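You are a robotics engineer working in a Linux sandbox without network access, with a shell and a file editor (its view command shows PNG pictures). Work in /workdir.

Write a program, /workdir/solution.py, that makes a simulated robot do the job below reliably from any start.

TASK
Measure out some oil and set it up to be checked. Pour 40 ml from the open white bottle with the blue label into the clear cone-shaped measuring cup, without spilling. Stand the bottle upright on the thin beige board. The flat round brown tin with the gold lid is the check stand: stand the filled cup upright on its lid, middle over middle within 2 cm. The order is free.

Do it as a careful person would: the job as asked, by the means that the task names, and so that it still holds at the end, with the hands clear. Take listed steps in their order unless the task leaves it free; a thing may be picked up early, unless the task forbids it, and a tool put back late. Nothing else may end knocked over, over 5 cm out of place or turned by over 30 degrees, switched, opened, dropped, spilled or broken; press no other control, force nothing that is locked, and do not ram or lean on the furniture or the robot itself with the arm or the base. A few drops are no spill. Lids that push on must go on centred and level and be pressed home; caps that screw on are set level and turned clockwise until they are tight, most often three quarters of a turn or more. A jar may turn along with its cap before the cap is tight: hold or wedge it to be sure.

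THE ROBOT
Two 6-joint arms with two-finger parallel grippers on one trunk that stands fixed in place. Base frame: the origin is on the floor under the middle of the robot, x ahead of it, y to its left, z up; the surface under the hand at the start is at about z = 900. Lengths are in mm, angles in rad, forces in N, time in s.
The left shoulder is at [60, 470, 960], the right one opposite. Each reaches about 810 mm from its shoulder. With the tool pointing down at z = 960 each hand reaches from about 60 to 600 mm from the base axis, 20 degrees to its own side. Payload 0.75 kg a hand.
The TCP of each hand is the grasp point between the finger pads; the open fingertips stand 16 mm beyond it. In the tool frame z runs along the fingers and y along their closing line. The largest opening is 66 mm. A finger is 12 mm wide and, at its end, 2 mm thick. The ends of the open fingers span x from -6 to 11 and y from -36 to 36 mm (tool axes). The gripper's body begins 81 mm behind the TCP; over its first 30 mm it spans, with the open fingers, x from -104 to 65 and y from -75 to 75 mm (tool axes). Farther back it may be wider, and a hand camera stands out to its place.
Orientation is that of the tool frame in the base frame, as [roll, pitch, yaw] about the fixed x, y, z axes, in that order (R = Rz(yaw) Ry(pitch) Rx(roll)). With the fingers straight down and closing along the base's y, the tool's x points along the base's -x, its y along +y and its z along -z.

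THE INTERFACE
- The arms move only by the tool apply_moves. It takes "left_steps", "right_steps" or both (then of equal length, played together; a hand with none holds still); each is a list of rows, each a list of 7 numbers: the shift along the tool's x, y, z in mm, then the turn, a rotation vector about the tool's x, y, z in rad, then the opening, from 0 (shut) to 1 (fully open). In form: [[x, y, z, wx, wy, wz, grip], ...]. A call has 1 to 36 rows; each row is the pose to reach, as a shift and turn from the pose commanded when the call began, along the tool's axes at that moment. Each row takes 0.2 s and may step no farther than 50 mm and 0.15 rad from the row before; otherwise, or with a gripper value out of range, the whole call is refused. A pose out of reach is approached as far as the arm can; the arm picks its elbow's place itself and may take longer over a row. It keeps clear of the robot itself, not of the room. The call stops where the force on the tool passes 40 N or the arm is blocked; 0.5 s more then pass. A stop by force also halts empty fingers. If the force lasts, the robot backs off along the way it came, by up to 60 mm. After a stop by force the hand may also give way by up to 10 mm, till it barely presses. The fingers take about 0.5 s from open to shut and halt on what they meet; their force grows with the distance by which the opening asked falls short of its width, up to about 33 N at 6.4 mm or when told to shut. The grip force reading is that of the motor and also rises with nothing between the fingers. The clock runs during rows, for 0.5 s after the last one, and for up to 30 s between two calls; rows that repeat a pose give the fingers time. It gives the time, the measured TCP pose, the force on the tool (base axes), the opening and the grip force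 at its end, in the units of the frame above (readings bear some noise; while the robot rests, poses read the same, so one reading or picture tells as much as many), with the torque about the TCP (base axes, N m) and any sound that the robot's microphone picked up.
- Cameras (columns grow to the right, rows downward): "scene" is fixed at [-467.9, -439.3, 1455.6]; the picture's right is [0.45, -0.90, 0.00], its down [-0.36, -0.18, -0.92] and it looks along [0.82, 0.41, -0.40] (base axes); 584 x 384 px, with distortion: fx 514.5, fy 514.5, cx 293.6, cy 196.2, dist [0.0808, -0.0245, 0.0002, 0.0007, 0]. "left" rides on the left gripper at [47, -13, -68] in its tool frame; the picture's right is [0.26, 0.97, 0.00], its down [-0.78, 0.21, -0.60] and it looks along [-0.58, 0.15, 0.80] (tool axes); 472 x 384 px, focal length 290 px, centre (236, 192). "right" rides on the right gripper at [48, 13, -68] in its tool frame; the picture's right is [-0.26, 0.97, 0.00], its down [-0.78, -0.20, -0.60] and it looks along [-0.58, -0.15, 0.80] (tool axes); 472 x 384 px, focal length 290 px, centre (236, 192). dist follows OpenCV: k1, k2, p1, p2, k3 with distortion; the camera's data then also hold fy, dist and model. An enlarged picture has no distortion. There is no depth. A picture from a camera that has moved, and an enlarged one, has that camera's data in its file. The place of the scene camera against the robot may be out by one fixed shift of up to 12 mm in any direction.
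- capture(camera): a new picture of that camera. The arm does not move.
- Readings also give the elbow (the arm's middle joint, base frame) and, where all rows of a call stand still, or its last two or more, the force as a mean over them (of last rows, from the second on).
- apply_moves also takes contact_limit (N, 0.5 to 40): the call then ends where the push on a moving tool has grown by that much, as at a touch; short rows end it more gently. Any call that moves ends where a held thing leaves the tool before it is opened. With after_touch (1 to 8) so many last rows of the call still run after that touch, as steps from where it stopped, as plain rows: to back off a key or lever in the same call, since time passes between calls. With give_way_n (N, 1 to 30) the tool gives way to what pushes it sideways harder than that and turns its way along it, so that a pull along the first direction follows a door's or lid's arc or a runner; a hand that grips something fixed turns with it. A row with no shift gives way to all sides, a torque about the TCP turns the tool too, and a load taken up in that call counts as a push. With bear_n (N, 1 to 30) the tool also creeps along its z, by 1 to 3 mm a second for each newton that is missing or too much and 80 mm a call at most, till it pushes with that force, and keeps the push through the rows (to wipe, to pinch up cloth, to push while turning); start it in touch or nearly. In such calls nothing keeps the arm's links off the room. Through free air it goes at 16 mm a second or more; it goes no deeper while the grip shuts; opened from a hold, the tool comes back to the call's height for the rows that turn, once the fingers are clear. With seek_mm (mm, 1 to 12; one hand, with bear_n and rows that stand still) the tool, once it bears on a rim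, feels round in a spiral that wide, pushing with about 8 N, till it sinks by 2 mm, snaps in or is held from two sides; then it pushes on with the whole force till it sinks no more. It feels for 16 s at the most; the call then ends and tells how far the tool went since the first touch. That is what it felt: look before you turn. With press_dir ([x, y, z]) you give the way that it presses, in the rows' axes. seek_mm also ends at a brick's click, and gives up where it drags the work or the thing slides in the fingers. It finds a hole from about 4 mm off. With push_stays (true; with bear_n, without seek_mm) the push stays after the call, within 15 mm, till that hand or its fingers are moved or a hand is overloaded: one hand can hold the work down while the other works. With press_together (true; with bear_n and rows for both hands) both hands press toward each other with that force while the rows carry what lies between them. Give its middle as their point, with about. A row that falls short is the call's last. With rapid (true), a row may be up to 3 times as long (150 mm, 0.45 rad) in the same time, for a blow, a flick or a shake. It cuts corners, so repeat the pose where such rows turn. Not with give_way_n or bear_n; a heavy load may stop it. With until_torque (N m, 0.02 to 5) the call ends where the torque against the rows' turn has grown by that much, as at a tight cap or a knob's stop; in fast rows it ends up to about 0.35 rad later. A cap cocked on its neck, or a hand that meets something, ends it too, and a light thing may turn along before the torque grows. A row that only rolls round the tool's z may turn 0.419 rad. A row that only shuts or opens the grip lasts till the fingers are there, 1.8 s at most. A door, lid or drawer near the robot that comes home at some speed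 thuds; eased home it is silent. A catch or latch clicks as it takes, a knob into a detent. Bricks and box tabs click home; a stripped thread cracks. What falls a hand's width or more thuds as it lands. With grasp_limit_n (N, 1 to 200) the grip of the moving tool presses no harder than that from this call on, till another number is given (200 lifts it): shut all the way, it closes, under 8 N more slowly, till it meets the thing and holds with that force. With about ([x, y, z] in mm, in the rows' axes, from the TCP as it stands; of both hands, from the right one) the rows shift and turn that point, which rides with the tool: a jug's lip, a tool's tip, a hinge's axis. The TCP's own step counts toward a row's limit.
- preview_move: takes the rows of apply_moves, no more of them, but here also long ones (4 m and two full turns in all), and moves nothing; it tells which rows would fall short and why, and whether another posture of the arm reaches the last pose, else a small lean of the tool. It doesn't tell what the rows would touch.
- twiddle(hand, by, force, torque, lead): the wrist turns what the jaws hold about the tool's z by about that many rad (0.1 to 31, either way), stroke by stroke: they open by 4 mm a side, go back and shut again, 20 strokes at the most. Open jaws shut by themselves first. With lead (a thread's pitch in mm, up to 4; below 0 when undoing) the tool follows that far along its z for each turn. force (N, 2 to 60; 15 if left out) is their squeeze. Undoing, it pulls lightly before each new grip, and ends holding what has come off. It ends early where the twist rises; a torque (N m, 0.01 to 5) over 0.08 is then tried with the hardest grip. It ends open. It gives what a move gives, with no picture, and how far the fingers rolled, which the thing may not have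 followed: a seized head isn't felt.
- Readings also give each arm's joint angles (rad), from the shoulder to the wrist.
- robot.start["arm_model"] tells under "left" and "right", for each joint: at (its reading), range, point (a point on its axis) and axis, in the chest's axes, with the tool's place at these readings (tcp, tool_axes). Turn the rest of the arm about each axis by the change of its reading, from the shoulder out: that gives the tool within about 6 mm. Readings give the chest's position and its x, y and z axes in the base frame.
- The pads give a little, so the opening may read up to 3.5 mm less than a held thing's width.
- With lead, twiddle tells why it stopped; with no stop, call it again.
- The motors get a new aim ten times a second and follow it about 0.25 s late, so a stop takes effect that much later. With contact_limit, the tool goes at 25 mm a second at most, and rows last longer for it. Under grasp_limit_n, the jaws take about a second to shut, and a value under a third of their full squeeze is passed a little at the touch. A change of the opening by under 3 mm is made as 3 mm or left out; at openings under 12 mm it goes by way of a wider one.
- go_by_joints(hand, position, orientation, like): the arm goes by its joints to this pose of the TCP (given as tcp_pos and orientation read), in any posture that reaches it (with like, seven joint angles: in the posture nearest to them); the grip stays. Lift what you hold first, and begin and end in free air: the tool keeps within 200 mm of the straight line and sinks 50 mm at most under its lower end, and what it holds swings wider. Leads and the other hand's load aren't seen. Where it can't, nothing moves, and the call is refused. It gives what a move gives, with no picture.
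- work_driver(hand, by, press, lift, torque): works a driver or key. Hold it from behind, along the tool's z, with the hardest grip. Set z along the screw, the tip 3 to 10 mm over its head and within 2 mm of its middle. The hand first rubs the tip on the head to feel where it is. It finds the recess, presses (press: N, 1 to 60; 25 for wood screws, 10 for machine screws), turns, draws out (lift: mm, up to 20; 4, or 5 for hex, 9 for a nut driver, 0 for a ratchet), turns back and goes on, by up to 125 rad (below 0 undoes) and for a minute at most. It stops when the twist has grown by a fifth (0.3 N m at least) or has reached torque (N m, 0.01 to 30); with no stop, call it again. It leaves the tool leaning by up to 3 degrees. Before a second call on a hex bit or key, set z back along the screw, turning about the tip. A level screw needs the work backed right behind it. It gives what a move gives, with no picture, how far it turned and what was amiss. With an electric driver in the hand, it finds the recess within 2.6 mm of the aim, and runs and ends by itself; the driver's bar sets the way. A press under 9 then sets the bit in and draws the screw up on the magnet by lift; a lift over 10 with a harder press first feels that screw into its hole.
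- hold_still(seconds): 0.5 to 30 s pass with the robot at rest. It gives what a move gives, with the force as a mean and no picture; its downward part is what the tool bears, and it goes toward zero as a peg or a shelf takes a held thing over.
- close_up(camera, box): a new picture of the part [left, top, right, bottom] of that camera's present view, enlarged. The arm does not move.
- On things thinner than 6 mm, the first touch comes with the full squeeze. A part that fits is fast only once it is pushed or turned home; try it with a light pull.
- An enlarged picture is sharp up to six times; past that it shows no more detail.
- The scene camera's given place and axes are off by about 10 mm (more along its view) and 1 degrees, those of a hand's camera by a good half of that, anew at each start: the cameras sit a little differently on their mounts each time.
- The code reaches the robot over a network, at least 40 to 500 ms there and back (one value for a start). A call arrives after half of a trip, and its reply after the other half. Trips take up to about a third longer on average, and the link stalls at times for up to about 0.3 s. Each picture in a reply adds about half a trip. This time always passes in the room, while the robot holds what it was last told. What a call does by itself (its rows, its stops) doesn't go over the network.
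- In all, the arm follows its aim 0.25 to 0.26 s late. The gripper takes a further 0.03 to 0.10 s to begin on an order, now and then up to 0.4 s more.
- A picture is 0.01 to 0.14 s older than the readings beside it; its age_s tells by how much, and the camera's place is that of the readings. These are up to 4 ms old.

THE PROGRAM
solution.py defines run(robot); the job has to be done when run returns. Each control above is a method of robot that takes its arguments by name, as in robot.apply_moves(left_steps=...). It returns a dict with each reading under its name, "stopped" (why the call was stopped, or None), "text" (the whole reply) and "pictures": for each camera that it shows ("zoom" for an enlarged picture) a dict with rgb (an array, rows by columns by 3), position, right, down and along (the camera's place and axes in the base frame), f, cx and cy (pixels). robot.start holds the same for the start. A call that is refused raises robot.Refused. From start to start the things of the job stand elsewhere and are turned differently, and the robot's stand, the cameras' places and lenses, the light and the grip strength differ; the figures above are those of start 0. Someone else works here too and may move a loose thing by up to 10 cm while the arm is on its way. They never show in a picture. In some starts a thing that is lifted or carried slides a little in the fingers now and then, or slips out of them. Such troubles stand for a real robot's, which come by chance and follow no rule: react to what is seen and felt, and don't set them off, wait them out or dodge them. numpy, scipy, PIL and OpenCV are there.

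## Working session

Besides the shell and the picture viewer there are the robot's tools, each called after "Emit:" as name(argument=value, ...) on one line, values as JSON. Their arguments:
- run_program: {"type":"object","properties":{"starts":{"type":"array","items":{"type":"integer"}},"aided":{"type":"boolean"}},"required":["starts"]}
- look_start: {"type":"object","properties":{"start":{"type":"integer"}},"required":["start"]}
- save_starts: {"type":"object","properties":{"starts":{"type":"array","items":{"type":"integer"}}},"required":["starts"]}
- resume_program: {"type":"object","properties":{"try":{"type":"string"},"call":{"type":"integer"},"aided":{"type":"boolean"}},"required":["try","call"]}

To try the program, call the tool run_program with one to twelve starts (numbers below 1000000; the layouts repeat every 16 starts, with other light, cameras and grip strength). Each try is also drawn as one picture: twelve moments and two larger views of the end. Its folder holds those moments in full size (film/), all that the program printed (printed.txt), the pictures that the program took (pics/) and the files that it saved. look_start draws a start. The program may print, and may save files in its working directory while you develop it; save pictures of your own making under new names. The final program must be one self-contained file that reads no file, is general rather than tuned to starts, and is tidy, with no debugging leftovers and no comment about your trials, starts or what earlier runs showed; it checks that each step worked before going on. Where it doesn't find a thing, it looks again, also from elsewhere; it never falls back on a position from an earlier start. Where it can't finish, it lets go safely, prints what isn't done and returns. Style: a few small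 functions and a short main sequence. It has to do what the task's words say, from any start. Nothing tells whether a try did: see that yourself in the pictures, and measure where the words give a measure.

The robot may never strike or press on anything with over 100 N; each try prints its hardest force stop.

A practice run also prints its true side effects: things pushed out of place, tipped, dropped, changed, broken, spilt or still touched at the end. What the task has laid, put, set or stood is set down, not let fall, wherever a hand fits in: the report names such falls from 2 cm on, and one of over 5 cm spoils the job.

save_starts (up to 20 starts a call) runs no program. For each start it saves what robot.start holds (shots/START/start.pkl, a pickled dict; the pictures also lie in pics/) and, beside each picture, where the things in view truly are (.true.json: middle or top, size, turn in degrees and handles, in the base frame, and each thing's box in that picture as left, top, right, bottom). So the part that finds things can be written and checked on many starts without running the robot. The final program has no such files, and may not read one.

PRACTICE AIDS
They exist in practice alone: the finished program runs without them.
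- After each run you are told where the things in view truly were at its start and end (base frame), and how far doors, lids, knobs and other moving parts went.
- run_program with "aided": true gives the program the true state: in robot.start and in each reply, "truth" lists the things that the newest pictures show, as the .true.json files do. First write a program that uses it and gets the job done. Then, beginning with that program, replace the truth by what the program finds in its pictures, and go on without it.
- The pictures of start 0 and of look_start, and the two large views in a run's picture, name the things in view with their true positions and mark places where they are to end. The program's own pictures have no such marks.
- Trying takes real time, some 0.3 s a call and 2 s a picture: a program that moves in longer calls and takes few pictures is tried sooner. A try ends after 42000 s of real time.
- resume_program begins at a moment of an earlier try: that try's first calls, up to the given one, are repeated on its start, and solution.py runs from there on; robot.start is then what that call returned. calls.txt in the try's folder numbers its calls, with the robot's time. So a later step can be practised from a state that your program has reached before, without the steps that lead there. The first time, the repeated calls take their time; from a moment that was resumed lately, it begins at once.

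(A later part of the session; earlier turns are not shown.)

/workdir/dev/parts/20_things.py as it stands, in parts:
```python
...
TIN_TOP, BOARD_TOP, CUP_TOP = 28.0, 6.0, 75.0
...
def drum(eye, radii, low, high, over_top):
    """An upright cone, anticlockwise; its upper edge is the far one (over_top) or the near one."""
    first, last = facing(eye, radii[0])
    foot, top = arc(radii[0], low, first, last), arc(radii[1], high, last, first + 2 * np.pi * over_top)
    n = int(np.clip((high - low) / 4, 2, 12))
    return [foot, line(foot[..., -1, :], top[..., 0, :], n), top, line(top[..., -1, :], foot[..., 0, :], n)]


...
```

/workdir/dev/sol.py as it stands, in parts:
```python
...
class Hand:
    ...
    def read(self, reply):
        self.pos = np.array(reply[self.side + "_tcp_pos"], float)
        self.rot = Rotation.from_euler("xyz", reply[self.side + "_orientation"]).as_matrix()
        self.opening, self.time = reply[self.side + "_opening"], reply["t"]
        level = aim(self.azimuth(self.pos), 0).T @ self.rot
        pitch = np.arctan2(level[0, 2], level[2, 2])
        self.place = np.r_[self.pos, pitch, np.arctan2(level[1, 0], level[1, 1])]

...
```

View /workdir/dev/v.png

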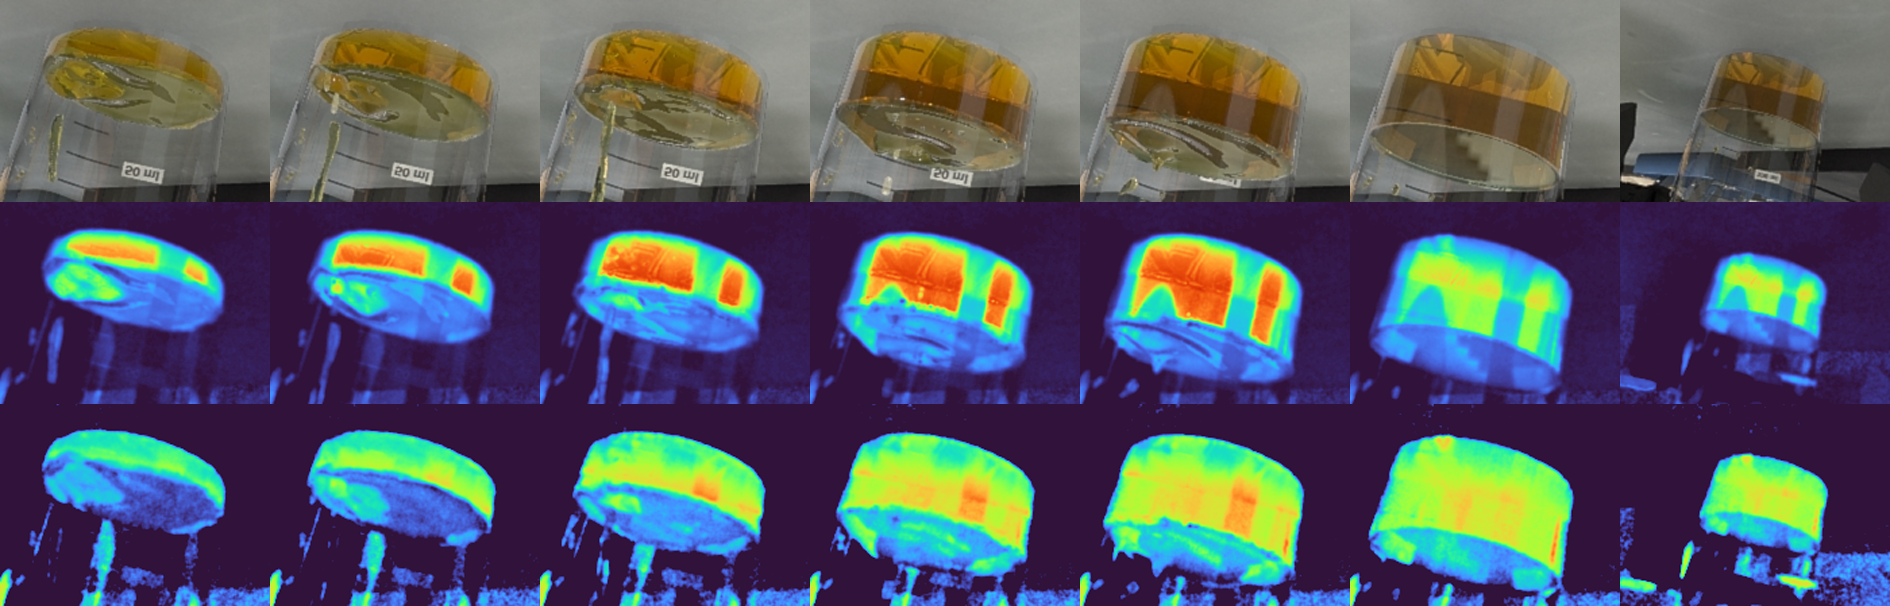

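```bash
cd /workdir; cat dev/build.sh; cat dev/parts/10_vision.py dev/parts/20_things.py
```

```text
#!/bin/bash
cd /workdir; cat dev/parts/*.py > dev/sol.py; cat dev/sol.py "$@" > solution.py
"""Pour 40 ml of oil into the measuring cup, stand the bottle on the board and the cup on the tin.

The right hand handles the bottle. The left hand's camera watches the pour; then that hand carries the cup.
Things are found by matching their known shapes in the hands' pictures. Lengths are in mm, angles in rad.
"""
from collections import namedtuple

import cv2
import numpy as np
from scipy.ndimage import maximum_filter
from scipy.optimize import least_squares
from scipy.spatial.transform import Rotation

BENCH = 900.0
UP = np.array([0.0, 0.0, 1.0])
FLAT = np.array([1.0, 1.0, 0.0])

Pose = namedtuple("Pose", "foot axes")


class Trouble(Exception):
    """A step did not work out."""


# ---------------------------------------------------------------- geometry

def turn(vector):
    return Rotation.from_rotvec(vector).as_matrix()


def length(v):
    return np.linalg.norm(v, axis=-1)


def unit(v):
    return v / length(v)[..., None]


def heading(v):
    return np.arctan2(v[..., 1], v[..., 0])


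def tilt(pose):
    return np.arccos(np.clip(pose.axes[2, 2], -1, 1))


def polar(radius, angle, z=0.0):
    return np.stack(np.broadcast_arrays(radius * np.cos(angle), radius * np.sin(angle), z), axis=-1)


def line(a, b, n):
    return np.linspace(a, b, n + 1, axis=-2)


def arc(radius, z, first, last, n=16):
    return polar(radius, np.linspace(first, last, n + 1, axis=-1), z)


def grid(*axes):
    return np.stack(np.meshgrid(*axes, indexing="ij"), axis=-1).reshape(-1, len(axes)).astype(float)


def steps(reach, step):
    return np.arange(-reach, reach + step / 2, step)


def facing(eye, radius):
    """The angles between which the eye sees an upright cylinder's wall."""
    half = np.arccos(np.minimum(radius / length(eye[..., :2]), 1))
    return heading(eye) - half, heading(eye) + half


# ---------------------------------------------------------------- pictures

class View:
    """A picture with its camera. What the fingers hide reads as NaN."""

    def __init__(self, picture, eye, axes, hidden=(), balance=1.0):
        self.eye, self.axes, self.f = eye, axes, picture["f"]
        self.centre = np.array([picture["cx"], picture["cy"]])
        self.rgb = rgb = cv2.GaussianBlur(np.float32(picture["rgb"] * balance), (0, 0), 0.7)
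        mask = np.zeros(rgb.shape[:2], np.uint8)
        for polygon in hidden:
            cv2.fillPoly(mask, [np.int32(self.project(polygon))], 1)
        self.shown = cv2.dilate(mask, np.ones((5, 5), np.uint8)) == 0
        self.light = np.log(rgb.mean(axis=2) + 10)
        self.warm = (rgb[..., 0] - rgb[..., 2]) / cv2.GaussianBlur(rgb.sum(axis=2) + 30, (0, 0), 8)

    def project(self, points):
        q = (points - self.eye) @ self.axes.T
        return self.centre + self.f * q[..., :2] / np.maximum(q[..., 2:], 1.0)

    def scale(self, point):
        """Pixels to the mm at this point."""
        return self.f / max((point - self.eye) @ self.axes[2], 30.0)

    def sample(self, channel, pixels):
        image = np.where(self.shown, channel, np.nan).astype(np.float32)
        rows = np.float32(pixels - 0.5).reshape(-1, *pixels.shape[-2:])
        values = [cv2.remap(image, part, None, cv2.INTER_LINEAR, borderValue=np.nan)
                  for part in np.array_split(rows, 1 + len(rows) // 30000)]
        return np.concatenate(values).reshape(pixels.shape[:-1])

    def excess(self, channel, points):
        """The mean of the channel over the first half of the points, less that over the second half."""
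        on, off = np.split(self.sample(channel, self.project(points)), 2, axis=-1)
        return np.nan_to_num(on - off).mean(axis=-1)

    def trace(self, curves):
        """Middles of the curves' segments in the picture, and their normals (to the left of the way)."""
        ends = [self.project(curve) for curve in curves]
        middle = np.concatenate([e[..., 1:, :] + e[..., :-1, :] for e in ends], axis=-2) / 2
        way = unit(np.concatenate([np.diff(e, axis=-2) for e in ends], axis=-2) + 1e-9)
        return middle, way[..., ::-1] * [1, -1]

    def contrast(self, channel, curves, gap, strong):
        """From -1 to 1: how clearly the channel is higher on the curves' left, gap pixels to each side."""
        middle, normal = self.trace(curves)
        rise = self.sample(channel, middle + gap * normal) - self.sample(channel, middle - gap * normal)
        return np.clip(np.nan_to_num(rise) / strong, -1, 1).mean(axis=-1)

    def edges(self, channel, curve, reach):
        """The steepest rise across each segment of the curve, within reach: where it is, and how high."""
        middle, normal = self.trace([curve])
        offsets = steps(np.ceil(reach) + 1.5, 0.5)
        profile = self.sample(channel, middle[:, None] + normal[:, None] * offsets[:, None])
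        rise = np.nan_to_num(profile[:, 6:] - profile[:, :-6])
        offsets, top = offsets[3:-3], rise.max(axis=1)
        near = np.abs(offsets - offsets[rise.argmax(axis=1), None]) <= 1.5
        crest = np.maximum(rise - 0.5 * top[:, None], 0) * near + 1e-9
        return middle + normal * (crest @ offsets / crest.sum(axis=1))[:, None], top


def fit_edges(view, channels, outline, spread, strong, reach):
    """Bend the curves outline(x) onto edges that have their channel's higher value on the left.

    x starts at zero and is held there by spread. Returns x and the share of the outline that lies on an edge."""
    x = np.zeros(len(spread))
    for span in np.maximum(reach * np.array([1, 0.6, 0.3, 0.1]), 2):
        found = [view.edges(channel, curve, span) for channel, curve in zip(channels, outline(x))]
        edge, rise = map(np.concatenate, zip(*found))
        weight, normal = np.clip(rise / strong, 0, 1), view.trace(outline(x))[1]

        def misses(x):
            return ((view.trace(outline(x))[0] - edge) * normal).sum(axis=1)

        def residuals(x):
            return np.r_[weight * np.arcsinh(2 * misses(x)), x / spread]

        x = least_squares(residuals, x, x_scale=spread, max_nfev=10).x
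    return x, np.mean((weight > 0.5) & (np.abs(misses(x)) < 1.5))


# ---------------------------------------------------------------- things with a coloured outline
# An outline is given in the thing's own frame, for an eye at a given place, with the warmer colour on its left.

Shape = namedtuple("Shape", "name outline middle size step strong turns", defaults=[1])

MOUTH, RING = 154.0, 137.0
TIN_TOP, BOARD_TOP, CUP_TOP = 28.0, 6.0, 75.0
OIL_FLOOR, OIL_MARK = 3.5, 18.0


def drum(eye, radii, low, high, over_top):
    """An upright cone, anticlockwise; its upper edge is the far one (over_top) or the near one."""
    first, last = facing(eye, radii[0])
    foot, top = arc(radii[0], low, first, last), arc(radii[1], high, last, first + 2 * np.pi * over_top)
    n = int(np.clip((high - low) / 4, 2, 12))
    return [foot, line(foot[..., -1, :], top[..., 0, :], n), top, line(top[..., -1, :], foot[..., 0, :], n)]


def label_outline(eye):
    return [curve[..., ::-1, :] for curve in drum(eye, (30.0, 30.0), 27.0, 90.5, over_top=False)]


def ring_outline(eye):
    return [arc(16.05, RING, heading(eye), heading(eye) + 2 * np.pi, 32)]


def tin_outline(eye):
    return drum(eye, (50.0, 50.0), 0.0, TIN_TOP, over_top=True)


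def board_outline(eye):
    corners = np.array([[70, -45, 0], [70, 45, 0], [-70, 45, 0], [-70, -45, 0]])
    sides = [(line(a, b, 12), (a + b) / 2) for a, b in zip(corners, np.roll(corners, -1, axis=0))]
    return [side + BOARD_TOP * UP * ((eye - middle) @ middle < 0)[..., None, None] for side, middle in sides]


def oil_radius(z):
    return 25.6 + 0.072 * z


def oil_outline(eye, level=OIL_MARK):
    return drum(eye, (oil_radius(OIL_FLOOR), oil_radius(level)), OIL_FLOOR, level, over_top=True)


BOTTLE = Shape("bottle", label_outline, middle=65, size=170, step=6, strong=0.15)
TIN = Shape("tin", tin_outline, middle=20, size=190, step=6, strong=0.12)
BOARD = Shape("board", board_outline, middle=0, size=230, step=7, strong=0.06, turns=18)
OIL = Shape("filled cup", oil_outline, middle=15, size=130, step=4, strong=0.08)
COLLAR = Shape("bottle's neck", ring_outline, middle=RING, size=100, step=2, strong=0.12)


def drawn(view, outline, pose, *more):
    """The outline in the base frame; pose.foot may hold many places."""
    eye = (view.eye - pose.foot) @ pose.axes
    return [pose.foot[..., None, :] + curve @ pose.axes.T for curve in outline(eye, *more)]


def nudged(pose, x, middle):
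    """The pose shifted by x[:3] and turned by x[3:6] about the thing's middle."""
    axes = turn(x[3:6]) @ pose.axes
    return Pose(pose.foot + x[:3] + middle * (pose.axes[:, 2] - axes[:, 2]), axes)


def match(view, shape, poses, lean=0.03):
    """The best of these poses, fitted to the picture's edges, and the share of its outline that is seen."""
    gap = 0.8 * shape.step * view.scale(poses[0].foot.mean(axis=0) + shape.middle * poses[0].axes[:, 2])
    scores = np.array([view.contrast(view.warm, drawn(view, shape.outline, pose), gap, shape.strong) for pose in poses])
    which, where = np.unravel_index(scores.argmax(), scores.shape)
    pose = Pose(poses[which].foot[where], poses[which].axes)
    x, share = fit_edges(view, [view.warm] * 4, lambda x: drawn(view, shape.outline, nudged(pose, x, shape.middle)),
                         np.array([15, 15, 15, lean, lean, 0.1]), shape.strong, 1.5 * gap)
    return nudged(pose, x, shape.middle), share


def match_standing(view, shape, near, reach):
    """The same for a thing that stands upright within reach of a point."""
    feet = near + grid(steps(reach, shape.step), steps(reach, shape.step), [0])
    return match(view, shape, [Pose(feet, turn(UP * np.pi * k / shape.turns)) for k in range(shape.turns)])
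```

```bash
cd /workdir; cat dev/parts/30_cup.py dev/parts/40_hand.py; cat dev/spy.py dev/tools.py dev/t.py; ls dev runs
```

```text
# ---------------------------------------------------------------- the clear cup and its oil

CUP = Shape("cup", None, middle=38, size=150, step=None, strong=None)
TICKS = np.array([11.8, 21.9, 31.6, 40.6, 49.3, 57.6, 65.6])  # heights of 25, 50 ... 175 ml


def cup_radius(z):
    return 27.7 + 0.0707 * z


def cup_marks():
    """Points on the ticks and then between them; the same for the three number tags."""
    angles, heights = np.r_[grid([-0.61, -0.44, -0.26], TICKS), grid([-0.09], TICKS[1::2])].T
    ticks = [polar(cup_radius(heights + above), angles, heights + above) for above in (0, 4.4)]
    along, heights, side = grid([3, 6, 9, 12], TICKS[1::2], [-1, 1]).T
    tags = [np.c_[cup_radius(heights) + 0.4, along, heights + side * away] for away in (0.8, 7)]
    return np.vstack(ticks), np.vstack(tags)


def cup_sides(eye):
    """Points on the dark bands along the cup's outline, and then to either side of them."""
    z = np.linspace(6, 72, 12)
    return np.concatenate([polar(cup_radius(z) + out, angle[..., None], z)
                           for out in (-1.2, -1.2, 4.5, -9) for angle in facing(eye, 30)], axis=-2)


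def cup_cues(view, scale):
    """Maps of thin dark lines, of print and of wider dark bands, each from 0 to 1."""
    def cue(image, kind, size, strong):
        disk = cv2.getStructuringElement(cv2.MORPH_ELLIPSE, (int(size) // 2 * 2 + 1,) * 2)
        return np.minimum(cv2.morphologyEx(image, kind, disk) / strong, 1)

    return (cue(view.light, cv2.MORPH_BLACKHAT, max(2.6 * scale, 5), 0.2),
            cue(view.light, cv2.MORPH_GRADIENT, max(2 * scale, 3), 0.5),
            cue(cv2.GaussianBlur(view.light, (0, 0), 0.6 * scale), cv2.MORPH_BLACKHAT, 8 * scale, 0.08))


def climb(score, starts, spread):
    """Improve each start by ever smaller trial steps. Returns the best one and its score."""
    draw = np.random.default_rng(0).normal
    for shrink in 0.75 ** np.arange(10):
        trials = starts[:, None] + shrink * np.r_[[0 * spread[0]], draw(size=(120, len(spread))) @ spread]
        scores = score(trials.reshape(-1, len(spread))).reshape(len(starts), -1)
        starts = trials[np.arange(len(starts)), scores.argmax(axis=1)]
    return starts[scores.max(axis=1).argmax()], scores.max()


def match_cup(view, near, reach, yaws=np.radians(np.arange(0, 360, 10))):
    """The pose that best explains ticks, tags and sides within reach of a point, and its score (up to 3)."""
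    middle = CUP.middle * UP
    ray = near + middle - view.eye
    across = polar(1, heading(ray) + np.pi / 2)
    lines, lettering, bands = cup_cues(view, view.scale(near + middle))
    ticks, tags = cup_marks()

    def marks(at, axes):
        return (view.excess(lines, at[:, None] + (ticks - middle) @ axes)
                + view.excess(lettering, at[:, None] + (tags - middle) @ axes))

    def sides(at, axes):
        return view.excess(bands, at[:, None] + (cup_sides(view.eye - at) - middle) @ axes)

    def score(x):
        lean = turn(x[:, 3:] * FLAT).swapaxes(1, 2)
        doubt = ((x[:, 2] - near[2] - CUP.middle) / 15) ** 2 + (length(x[:, 3:5]) / 0.04) ** 2
        return marks(x[:, :3], turn(-x[:, 3:] * UP) @ lean) + sides(x[:, :3], lean) - 0.02 * doubt

    far, wide = steps(reach, 1.4), steps(reach, 2.5)
    spots = near + middle + grid(far, wide, [0]) @ turn(-heading(ray) * UP)
    scores = np.array([marks(spots, turn(-yaw * UP)) for yaw in yaws]) + sides(spots, np.eye(3))
    cube = scores.reshape(len(yaws), len(far), len(wide))
    peaks = np.flatnonzero(cube == maximum_filter(cube, 5))
    which, where = np.divmod(peaks[np.argsort(-scores.flat[peaks])[:24]], len(spots))
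    spread = np.diag([0, 0, 0, 0.015, 0.015, 0.07])
    spread[:3, :3] = 0.035 * ray, 1.5 * across, np.cross(unit(ray), across)
    x, best = climb(score, np.c_[spots[where], np.outer(yaws[which], UP)], spread)
    axes = turn(x[3:] * FLAT) @ turn(x[3:] * UP)
    return Pose(x[:3] - axes @ middle, axes), best


def read_oil(view, cup):
    """The oil's volume in ml, and the cup's pose as the oil shows it."""
    first, last = facing(view.eye - cup.foot, 26)
    bench = view.project(cup.foot + arc(38, 0, first, last))
    white = np.array([np.nanmedian(view.sample(view.rgb[..., k], bench)) for k in range(3)])
    red, green, blue = np.moveaxis(view.rgb * white.mean() / white, 2, 0)
    warm = (red - blue) / (red + green + blue + 30)
    amber = (red - green) / (np.abs(red - blue) + 15) * np.clip(warm / 0.08, 0, 1)
    if np.nanmedian(view.sample(warm, view.project(cup.foot + arc(16, OIL_FLOOR, first, last)))) < 0.06:
        return 0.0, cup

    def outline(eye, level):
        first, last = facing(eye, 26)
        return [*oil_outline(eye, level), arc(oil_radius(level), level, last - 0.3, first + 0.3, 28)]

    gap, levels = 1.2 * view.scale(cup.foot), np.arange(OIL_FLOOR - 3, 34, 0.5)
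    rises = steps(6, 0.5)
    rise = rises[view.contrast(warm, drawn(view, oil_outline, Pose(cup.foot + np.outer(rises, UP), cup.axes))[:1],
                               gap, 0.3).argmax()]
    cup = Pose(cup.foot + rise * UP, cup.axes)
    fronts = np.array([drawn(view, outline, cup, level)[4] for level in levels])
    level = max(levels[view.contrast(amber, [fronts], gap, 0.3).argmax()], OIL_FLOOR + 0.5)
    x, share = fit_edges(view, [warm] * 4 + [amber],
                         lambda x: drawn(view, outline, nudged(cup, x, OIL.middle), level + x[6]),
                         np.array([6, 6, 4, 0.03, 0.03, 0.01, 2]), 0.08, 2.5 * gap)
    return float(np.interp(level + x[6], np.r_[OIL_FLOOR, TICKS], 25 * np.arange(8))), nudged(cup, x, OIL.middle)


# ---------------------------------------------------------------- the hands
# A place is [x, y, z, pitch, roll]: the fingers always point away from the shoulder, which keeps the wrist calm.

# Outline of an open finger (tool frame): along one edge to the tip, across the tip, back along the other edge.
FINGER = np.array([[17.8, 48.5, -20], [10.6, 32.8, 16], [0.4, 32.7, 16], [-11.7, 35.7, -20]])


def aim(azimuth, pitch, roll=0.0):
    """Tool axes with the fingers along azimuth and pitched down, then rolled about them."""
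    z, y = polar(np.cos(pitch), azimuth, -np.sin(pitch)), polar(1, azimuth + np.pi / 2)
    return np.column_stack([np.cross(y, z), y, z]) @ turn(roll * UP)


def camera_pose(picture):
    u, _, v = np.linalg.svd([picture["right"], picture["down"], picture["along"]])
    return np.array(picture["position"], float), u @ v


class Hand:
    def __init__(self, robot, side):
        self.robot, self.side, self.grip = robot, side, 1.0
        start = robot.start
        self.shoulder = np.array(start["chest position"]) + start["arm_model"][side]["point"][1]
        self.read(start)
        self.told = self.place
        self.whole = start["pictures"][side]
        eye, axes = camera_pose(self.whole)
        self.given_mount = self.mount = (eye - self.pos) @ self.rot, axes @ self.rot
        self.fingers = []
        rgb = self.whole["rgb"] + 5.0
        self.balance = np.median(rgb.mean(axis=2, keepdims=True) / rgb, axis=(0, 1))

    def read(self, reply):
        self.pos = np.array(reply[self.side + "_tcp_pos"], float)
        self.rot = Rotation.from_euler("xyz", reply[self.side + "_orientation"]).as_matrix()
        self.opening, self.time = reply[self.side + "_opening"], reply["t"]
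        level = aim(self.azimuth(self.pos), 0).T @ self.rot
        pitch = np.arctan2(level[0, 2], level[2, 2])
        self.place = np.r_[self.pos, pitch, np.arctan2(level[1, 0], level[1, 1])]

    def azimuth(self, point):
        return heading(point[:3] - self.shoulder)

    def axes(self, place):
        return aim(self.azimuth(place), *place[3:])

    def play(self, way, **options):
        """Command these places, one a row. Returns why the call was stopped, if it was."""
        axes = self.axes(self.told)
        rows = [[*((place - self.told)[:3] @ axes), *Rotation.from_matrix(axes.T @ self.axes(place)).as_rotvec(),
                 self.grip] for place in way]
        reply = self.robot.apply_moves(**{self.side + "_steps": np.array(rows).tolist()}, **options)
        self.read(reply)
        self.told = self.place if reply["stopped"] else way[-1]
        return reply["stopped"]

    def shift(self, change, speed=30.0):
        """Change the commanded place along a straight line; speed is in mm a row."""
        goal = self.told + change
        swing = Rotation.from_matrix(self.axes(self.told).T @ self.axes(goal)).magnitude()
        rows = int(np.ceil(max(np.linalg.norm(change[:3]) / speed, swing / min(speed / 200, 0.11), 1)))
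        for part in np.array_split(line(self.told, goal, rows)[1:], 1 + rows // 37):
            stopped = self.play(part)
            if stopped:
                return stopped

    def go(self, place, speed=30.0, within=5.0, tries=4):
        """Move, and make up for what the soft joints leave undone."""
        for _ in range(tries):
            stopped = self.shift(place - self.place, speed)
            if stopped or np.linalg.norm(place[:3] - self.pos) < within:
                return stopped

    def view_of(self, picture):
        """The picture as a View, with the camera's mount as the fingers showed it."""
        eye, axes = camera_pose(picture)
        self.rot = axes.T @ self.given_mount[1]
        self.pos = eye - self.rot @ self.given_mount[0]
        hidden = [self.pos + polygon @ self.rot.T for polygon in self.fingers if self.grip == 1]
        return View(picture, self.pos + self.rot @ self.mount[0], self.mount[1] @ self.rot.T, hidden, self.balance)

    def look(self, at=None, across=None):
        """A new view; with a point and a size in mm, an enlarged one of that part."""
        if at is None:
            return self.view_of(self.robot.capture(camera=self.side)["pictures"][self.side])
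        whole = self.whole
        q = self.mount[1] @ ((at - self.pos) @ self.rot - self.mount[0])
        size = np.array(whole["rgb"].shape[1::-1], float)
        half = size / 2 * np.clip(across * whole["f"] / max(q[2], 1) / size[1], 0.2, 1)
        middle = np.clip([whole["cx"], whole["cy"]] + whole["f"] * q[:2] / max(q[2], 1), half, size - half)
        box = [int(round(v)) for v in (*(middle - half), *(middle + half))]
        return self.view_of(self.robot.close_up(camera=self.side, box=box)["pictures"]["zoom"])

    def vantage(self, point, distance, elevation):
        """The place from which the camera sees the point just beyond the fingertips."""
        reach = np.linalg.norm((point - self.shoulder)[:2])
        elevation = max(elevation, np.arccos(np.clip((reach - 120) / distance, 0, 1)))
        way, pitch = self.azimuth(point), min(elevation + 0.37, np.pi / 2)
        eye = point - polar(distance * np.cos(elevation), way, -distance * np.sin(elevation))
        return np.r_[eye - aim(way, pitch) @ (self.mount[0] * [1, 0, 1]), pitch, 0]

    def calibrate(self, picture):
        """Find how the camera really sits on the gripper, from the outline of the open fingers."""
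        eye, axes = self.given_mount
        view = View(picture, eye, axes)
        edges = [line(a, b, n) for finger in (FINGER[::-1], FINGER * [1, -1, 1])
                 for a, b, n in zip(finger, finger[1:], (12, 5, 12))]
        shifts = grid(steps(18, 2), steps(14, 2), steps(15, 5))
        eye_shift = shifts[view.contrast(view.light, [edge - shifts[:, None] for edge in edges], 4, 0.5).argmax()]
        x, share = fit_edges(view, [view.light] * len(edges),
                             lambda x: [(edge - eye - eye_shift - x[:3]) @ turn(x[3:]) + eye for edge in edges],
                             np.array([5, 5, 5, 0.006, 0.006, 0.006]), 0.4, 10)
        self.mount = eye + eye_shift + x[:3], axes @ turn(x[3:]).T
        whole = np.vstack([1.9 * FINGER[0] - 0.9 * FINGER[1], FINGER[1:3], 2.2 * FINGER[3] - 1.2 * FINGER[2], [-20, 70, -50]])
        self.fingers = [whole, whole * [1, -1, 1]]
        return share


# ---- development only: record everything
import pickle as _pk
class Spy:
    def __init__(s, robot):
        s.r, s.start, s.Refused, s.log, s.tag = robot, robot.start, robot.Refused, [], ''
        s.log.append(dict(call='start', tag='', kw={}, r=robot.start))
        s.truth = {t['name']: t for t in robot.start.get('truth', [])}
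    def __getattr__(s, n):
        def f(**kw):
            r = getattr(s.r, n)(**kw)
            s.log.append(dict(call=n, tag=s.tag, kw=kw, r={k: v for k, v in r.items() if k != 'text' or r['stopped']}))
            s.truth.update({t['name']: t for t in r.get('truth', [])})
            return r
        return f
    def save(s):
        _pk.dump(s.log, open('log.pkl', 'wb'))
    def foot(s, n):
        t = s.truth[n]; return np.array([*t['centre'][:2], t['foot_top_z'][0]])
import sys, pickle, json, glob, time, numpy as np, cv2
sys.path.insert(0,'/workdir/dev')
import sol
from sol import *
class Fake:
    def __init__(s, start): s.start=start
def start(s): return pickle.load(open(f'/workdir/shots/{s}/start.pkl','rb'))
def hands(st):
    H={}
    for h in ('left','right'):
        H[h]=Hand(Fake(st),h); H[h].share=H[h].calibrate(st['pictures'][h])
    return H
def canvas(pic, view=None, sc=1):
    im=pic['rgb'][:,:,::-1].copy()
    if view is not None: im[~view.shown]=im[~view.shown]//2+np.uint8([60,0,0])
    return cv2.resize(im,None,fx=sc,fy=sc,interpolation=cv2.INTER_CUBIC) if sc!=1 else im
def draw(im, view, curves, col=(0,255,0), sc=1, normals=False):
    for c in curves:
        u=view.project(c)*sc-.5
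        if np.abs(u).max()<5000: cv2.polylines(im,[np.int32(np.round(u*16))],False,col,1,cv2.LINE_AA,4)
    if normals:
        for m,n in zip(*view.trace(curves)): cv2.line(im,tuple(int(i) for i in m*sc),tuple(int(i) for i in m*sc+6*n),(0,0,255))
def text(im,t,y=14): cv2.putText(im,t,(4,y),0,0.45,(0,0,0),3); cv2.putText(im,t,(4,y),0,0.45,(0,255,255),1)
def sheet(ims, cols, f='/workdir/dev/v.png', sc=1):
    h=max(i.shape[0] for i in ims); w=max(i.shape[1] for i in ims); rows=(len(ims)+cols-1)//cols
    G=np.zeros((rows*h,cols*w,3),np.uint8)
    for k,i in enumerate(ims): G[k//cols*h:k//cols*h+i.shape[0],k%cols*w:k%cols*w+i.shape[1]]=i
    cv2.imwrite(f,G if sc==1 else cv2.resize(G,None,fx=sc,fy=sc,interpolation=cv2.INTER_AREA))
np.set_printoptions(precision=2,suppress=True,linewidth=170)
NAMES=dict(bottle='oil bottle',cup='measuring cup',board='batch board',tin='wax tin')
def records(run):
    """yield (tag, side, picture, hand, truth) for each picture of a spied run"""
    log=pickle.load(open(run+'/log.pkl','rb')); st=log[0]['r']; H=hands(st)
    T={t['name']:t for t in st.get('truth',[])}
    for i,e in enumerate(log[1:]):
        T={**T,**{t['name']:t for t in e['r'].get('truth',[])}}
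        if e['call']=='apply_moves':
            for h in H:
                if h+'_steps' in e['kw']: H[h].grip=e['kw'][h+'_steps'][-1][6]
        if e['call'] in ('capture','close_up') and e['kw']['camera']!='scene':
            side=e['kw']['camera']; pic=list(e['r']['pictures'].values())[0]
            yield e['tag'],side,pic,H[side],T
def foot(T,n):
    t=T[NAMES.get(n,n)]; return np.array([*t['centre'][:2],t['foot_top_z'][0]])
from tools import *
log=pickle.load(open('/workdir/runs/007_start7/log.pkl','rb')); H=hands(start(7)); h=H['left']
v=h.view_of(log[1]['cam']); C=np.array([425,-99,900.]); t=time.time()
cup,sc=match_cup(v,C+[0,8,-6],12,np.radians([310,320,330])); print(cup.foot,sc,time.time()-t)
ims=[]
for k,e in enumerate(log[1:]):
    v=h.view_of(e['cam']); t=time.time(); ml,p=read_oil(v,cup); t=time.time()-t
    im=canvas(e['cam']); lev=np.interp(ml,25*np.arange(8),np.r_[OIL_FLOOR,TICKS])
    if ml: draw(im,v,drawn(v,oil_outline,p,lev))
    out=''
    if 2<k<13:
        ax=aim(2.4,0); g=grid(steps(30,2),steps(30,2),[0])@ax.T
        r,sh=match(v,COLLAR,[Pose(C+[0,0,122]-ax[:,2]*155+g,ax)]); draw(im,v,drawn(v,ring_outline,r)); out=f'ring {r.foot+RING*r.axes[:,2]-cup.foot} {sh:.2f}'
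    print(k,'%.1f ml'%ml,p.foot-cup.foot,np.degrees(Rotation.from_matrix(p.axes@cup.axes.T).as_rotvec()),'%.2fs'%t,out)
    if k in (4,5,6,8,11,13): ims.append(im[:,130:400])
sheet(ims,6)
dev:
base.py
build.sh
cupdet.py
cupfit.py
cupx.pkl
e1.py
e2.py
e3.py
e4.py
e5.py
e6.py
e7.py
e8.py
e9.py
fingerfit.py
fingerfit2.py
grid.py
m0.png
m1.png
m2.png
m3.png
montage.py
mounts.pkl
ov.py
parts
sol.py
spy.py
t.py
t1.py
t2.py
tools.py
v.png
v2.png

runs:
002_start7
003_start0
004_start7
005_start7
006_start7
007_start7
010_start16
010_start17
010_start18
010_start19
010_start20
010_start21
010_start22
010_start24
011_start0
012_start0
013_start13
```

```bash
cd /workdir; python - <<'E'
import re
p='dev/parts/20_things.py'; s=open(p).read()
s=s.replace("def drum(eye, radii, low, high, over_top):","def drum(eye, radii, low, high, n, over_top):")
s=s.replace("    n = int(np.clip((high - low) / 4, 2, 12))\n","")
s=s.replace("27.0, 90.5, over_top=False","27.0, 90.5, 12, over_top=False").replace("0.0, TIN_TOP, over_top=True","0.0, TIN_TOP, 7, over_top=True").replace("OIL_FLOOR, level, over_top=True","OIL_FLOOR, level, 4, over_top=True")
open(p,'w').write(s)
E
dev/build.sh; cd dev; sed -i 's/ims.append(im\[:,130:400\])/ims.append(im)/; s/sheet(ims,6)/sheet(ims,3)/' t.py; python t.py; cat e5.py | head -70
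```

```text
[432.13 -93.25 889.22] 1.4765972343850926 0.056084394454956055
0 0.0 ml [0. 0. 0.] [0. 0. 0.] 0.00s 
1 0.0 ml [0. 0. 0.] [0. 0. 0.] 0.00s 
2 0.0 ml [0. 0. 0.] [0. 0. 0.] 0.00s 
3 0.0 ml [0. 0. 0.] [0. 0. 0.] 0.00s ring [  4.8  -29.54 120.05] 0.56
4 11.8 ml [-0.76  0.55 -2.31] [2.77 1.08 0.01] 0.08s ring [  4.69 -30.01 119.58] 0.56
5 22.2 ml [-0.11 -0.68 -3.33] [2.27 2.41 0.01] 0.08s ring [  3.74 -28.83 118.4 ] 0.56
6 29.6 ml [ 0.41 -0.63 -3.1 ] [2.44 0.66 0.01] 0.09s ring [  4.58 -30.05 116.11] 0.53
7 39.5 ml [ 0.77 -1.38 -4.15] [2.34 1.99 0.01] 0.08s ring [  4.36 -29.51 115.11] 0.59
8 50.1 ml [ 0.85 -1.29 -3.65] [1.93 0.97 0.01] 0.08s ring [  3.36 -28.26 114.75] 0.53
9 54.2 ml [ 1.14 -1.87 -3.79] [1.17 0.91 0.  ] 0.08s ring [  3.91 -29.18 114.61] 0.62
10 60.5 ml [ 1.01 -1.4  -3.34] [1.3  0.14 0.  ] 0.09s ring [  4.49 -30.06 114.7 ] 0.66
11 63.6 ml [ 1.72 -2.75 -4.27] [0.8  1.46 0.  ] 0.08s ring [  4.68 -30.21 114.39] 0.66
12 64.3 ml [ 1.23 -2.07 -3.89] [1.25 1.42 0.01] 0.09s ring [  4.75 -30.33 114.27] 0.62
13 68.3 ml [ 0.56 -0.52 -3.82] [2.3  1.15 0.01] 0.08s 
14 68.3 ml [ 1.21 -1.59 -4.16] [1.98 1.23 0.01] 0.07s 
def bottle_lip(T):
    return T['oil bottle']
def run(robot):
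    T = truth(robot.start)
    cup = np.array(T['measuring cup']['centre']); bot = np.array(T['oil bottle']['centre'])
    A = Arm(robot, 'right'); L = Arm(robot, 'left')
    az = np.arctan2(bot[1]+470, bot[0]-60)
    d = np.array([np.cos(az), np.sin(az), 0])
    A.go([*(bot-d*130)[:2], 1130], tool(az, 1.2), fix=0)
    A.go([*(bot-d*110)[:2], 990], tool(az, 0.3), fix=0)
    A.go([*(bot-d*55)[:2], 990], tool(az, 0.0))
    A.go([*(bot+d*3)[:2], 990], tool(az, 0.0), step=10)
    r = A.rel(A.p, A.R, grip=0.0, grasp_limit_n=200); print(r['right_opening'], r['right_gripper_force'], r['right_wrist_force'])
    r = A.go(A.p+[0, 0, 60], tool(az, 0.0), step=10); print(r['right_opening'], r['right_gripper_force'], r['right_wrist_force'])
    snap(robot, 'right', 'held'); b = truth(LOG[-1])['oil bottle']; print(b)
    if b['centre'][2] < 1025: return
    azl = np.arctan2(cup[1]-470, cup[0]-60)
    dl = np.array([np.cos(azl), np.sin(azl), 0])
    L.go([*(cup-dl*150)[:2], 1100], tool(azl, 1.3), fix=0)
    L.go([*(cup-dl*85)[:2], 965], tool(azl, 0.72))
    box = [100, 60, 340, 300]
    snap(robot, 'left', 'empty', box)
    az = np.arctan2(cup[1]+470, cup[0]-60) - 0.13
    side = np.array([-np.sin(az), np.cos(az), 0])
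    A.go([*(cup-side*100)[:2], 1060], tool(az, 0, -0.3), fix=0)
    A.go([*(cup-side*74)[:2], 1022], tool(az, 0, -np.radians(60)))
    def roll(deg, n=1):
        A.read(robot.apply_moves(right_steps=[[0, 0, 0, 0, 0, -np.radians(deg)*(k+1)/n, 0] for k in range(n)]))
        print('roll', A.r['right_joint angles'], A.r['t'])
    roll(22, 6)
    for k in range(12):
        roll(1 if k < 7 else 0)
        snap(robot, 'left', f't{k}', box); print(truth(LOG[-1])['oil bottle'])
    roll(-25, 4)
    robot.hold_still(seconds=2)
    snap(robot, 'left', 'end', box)
    snap(robot, 'left', 'end2')
```

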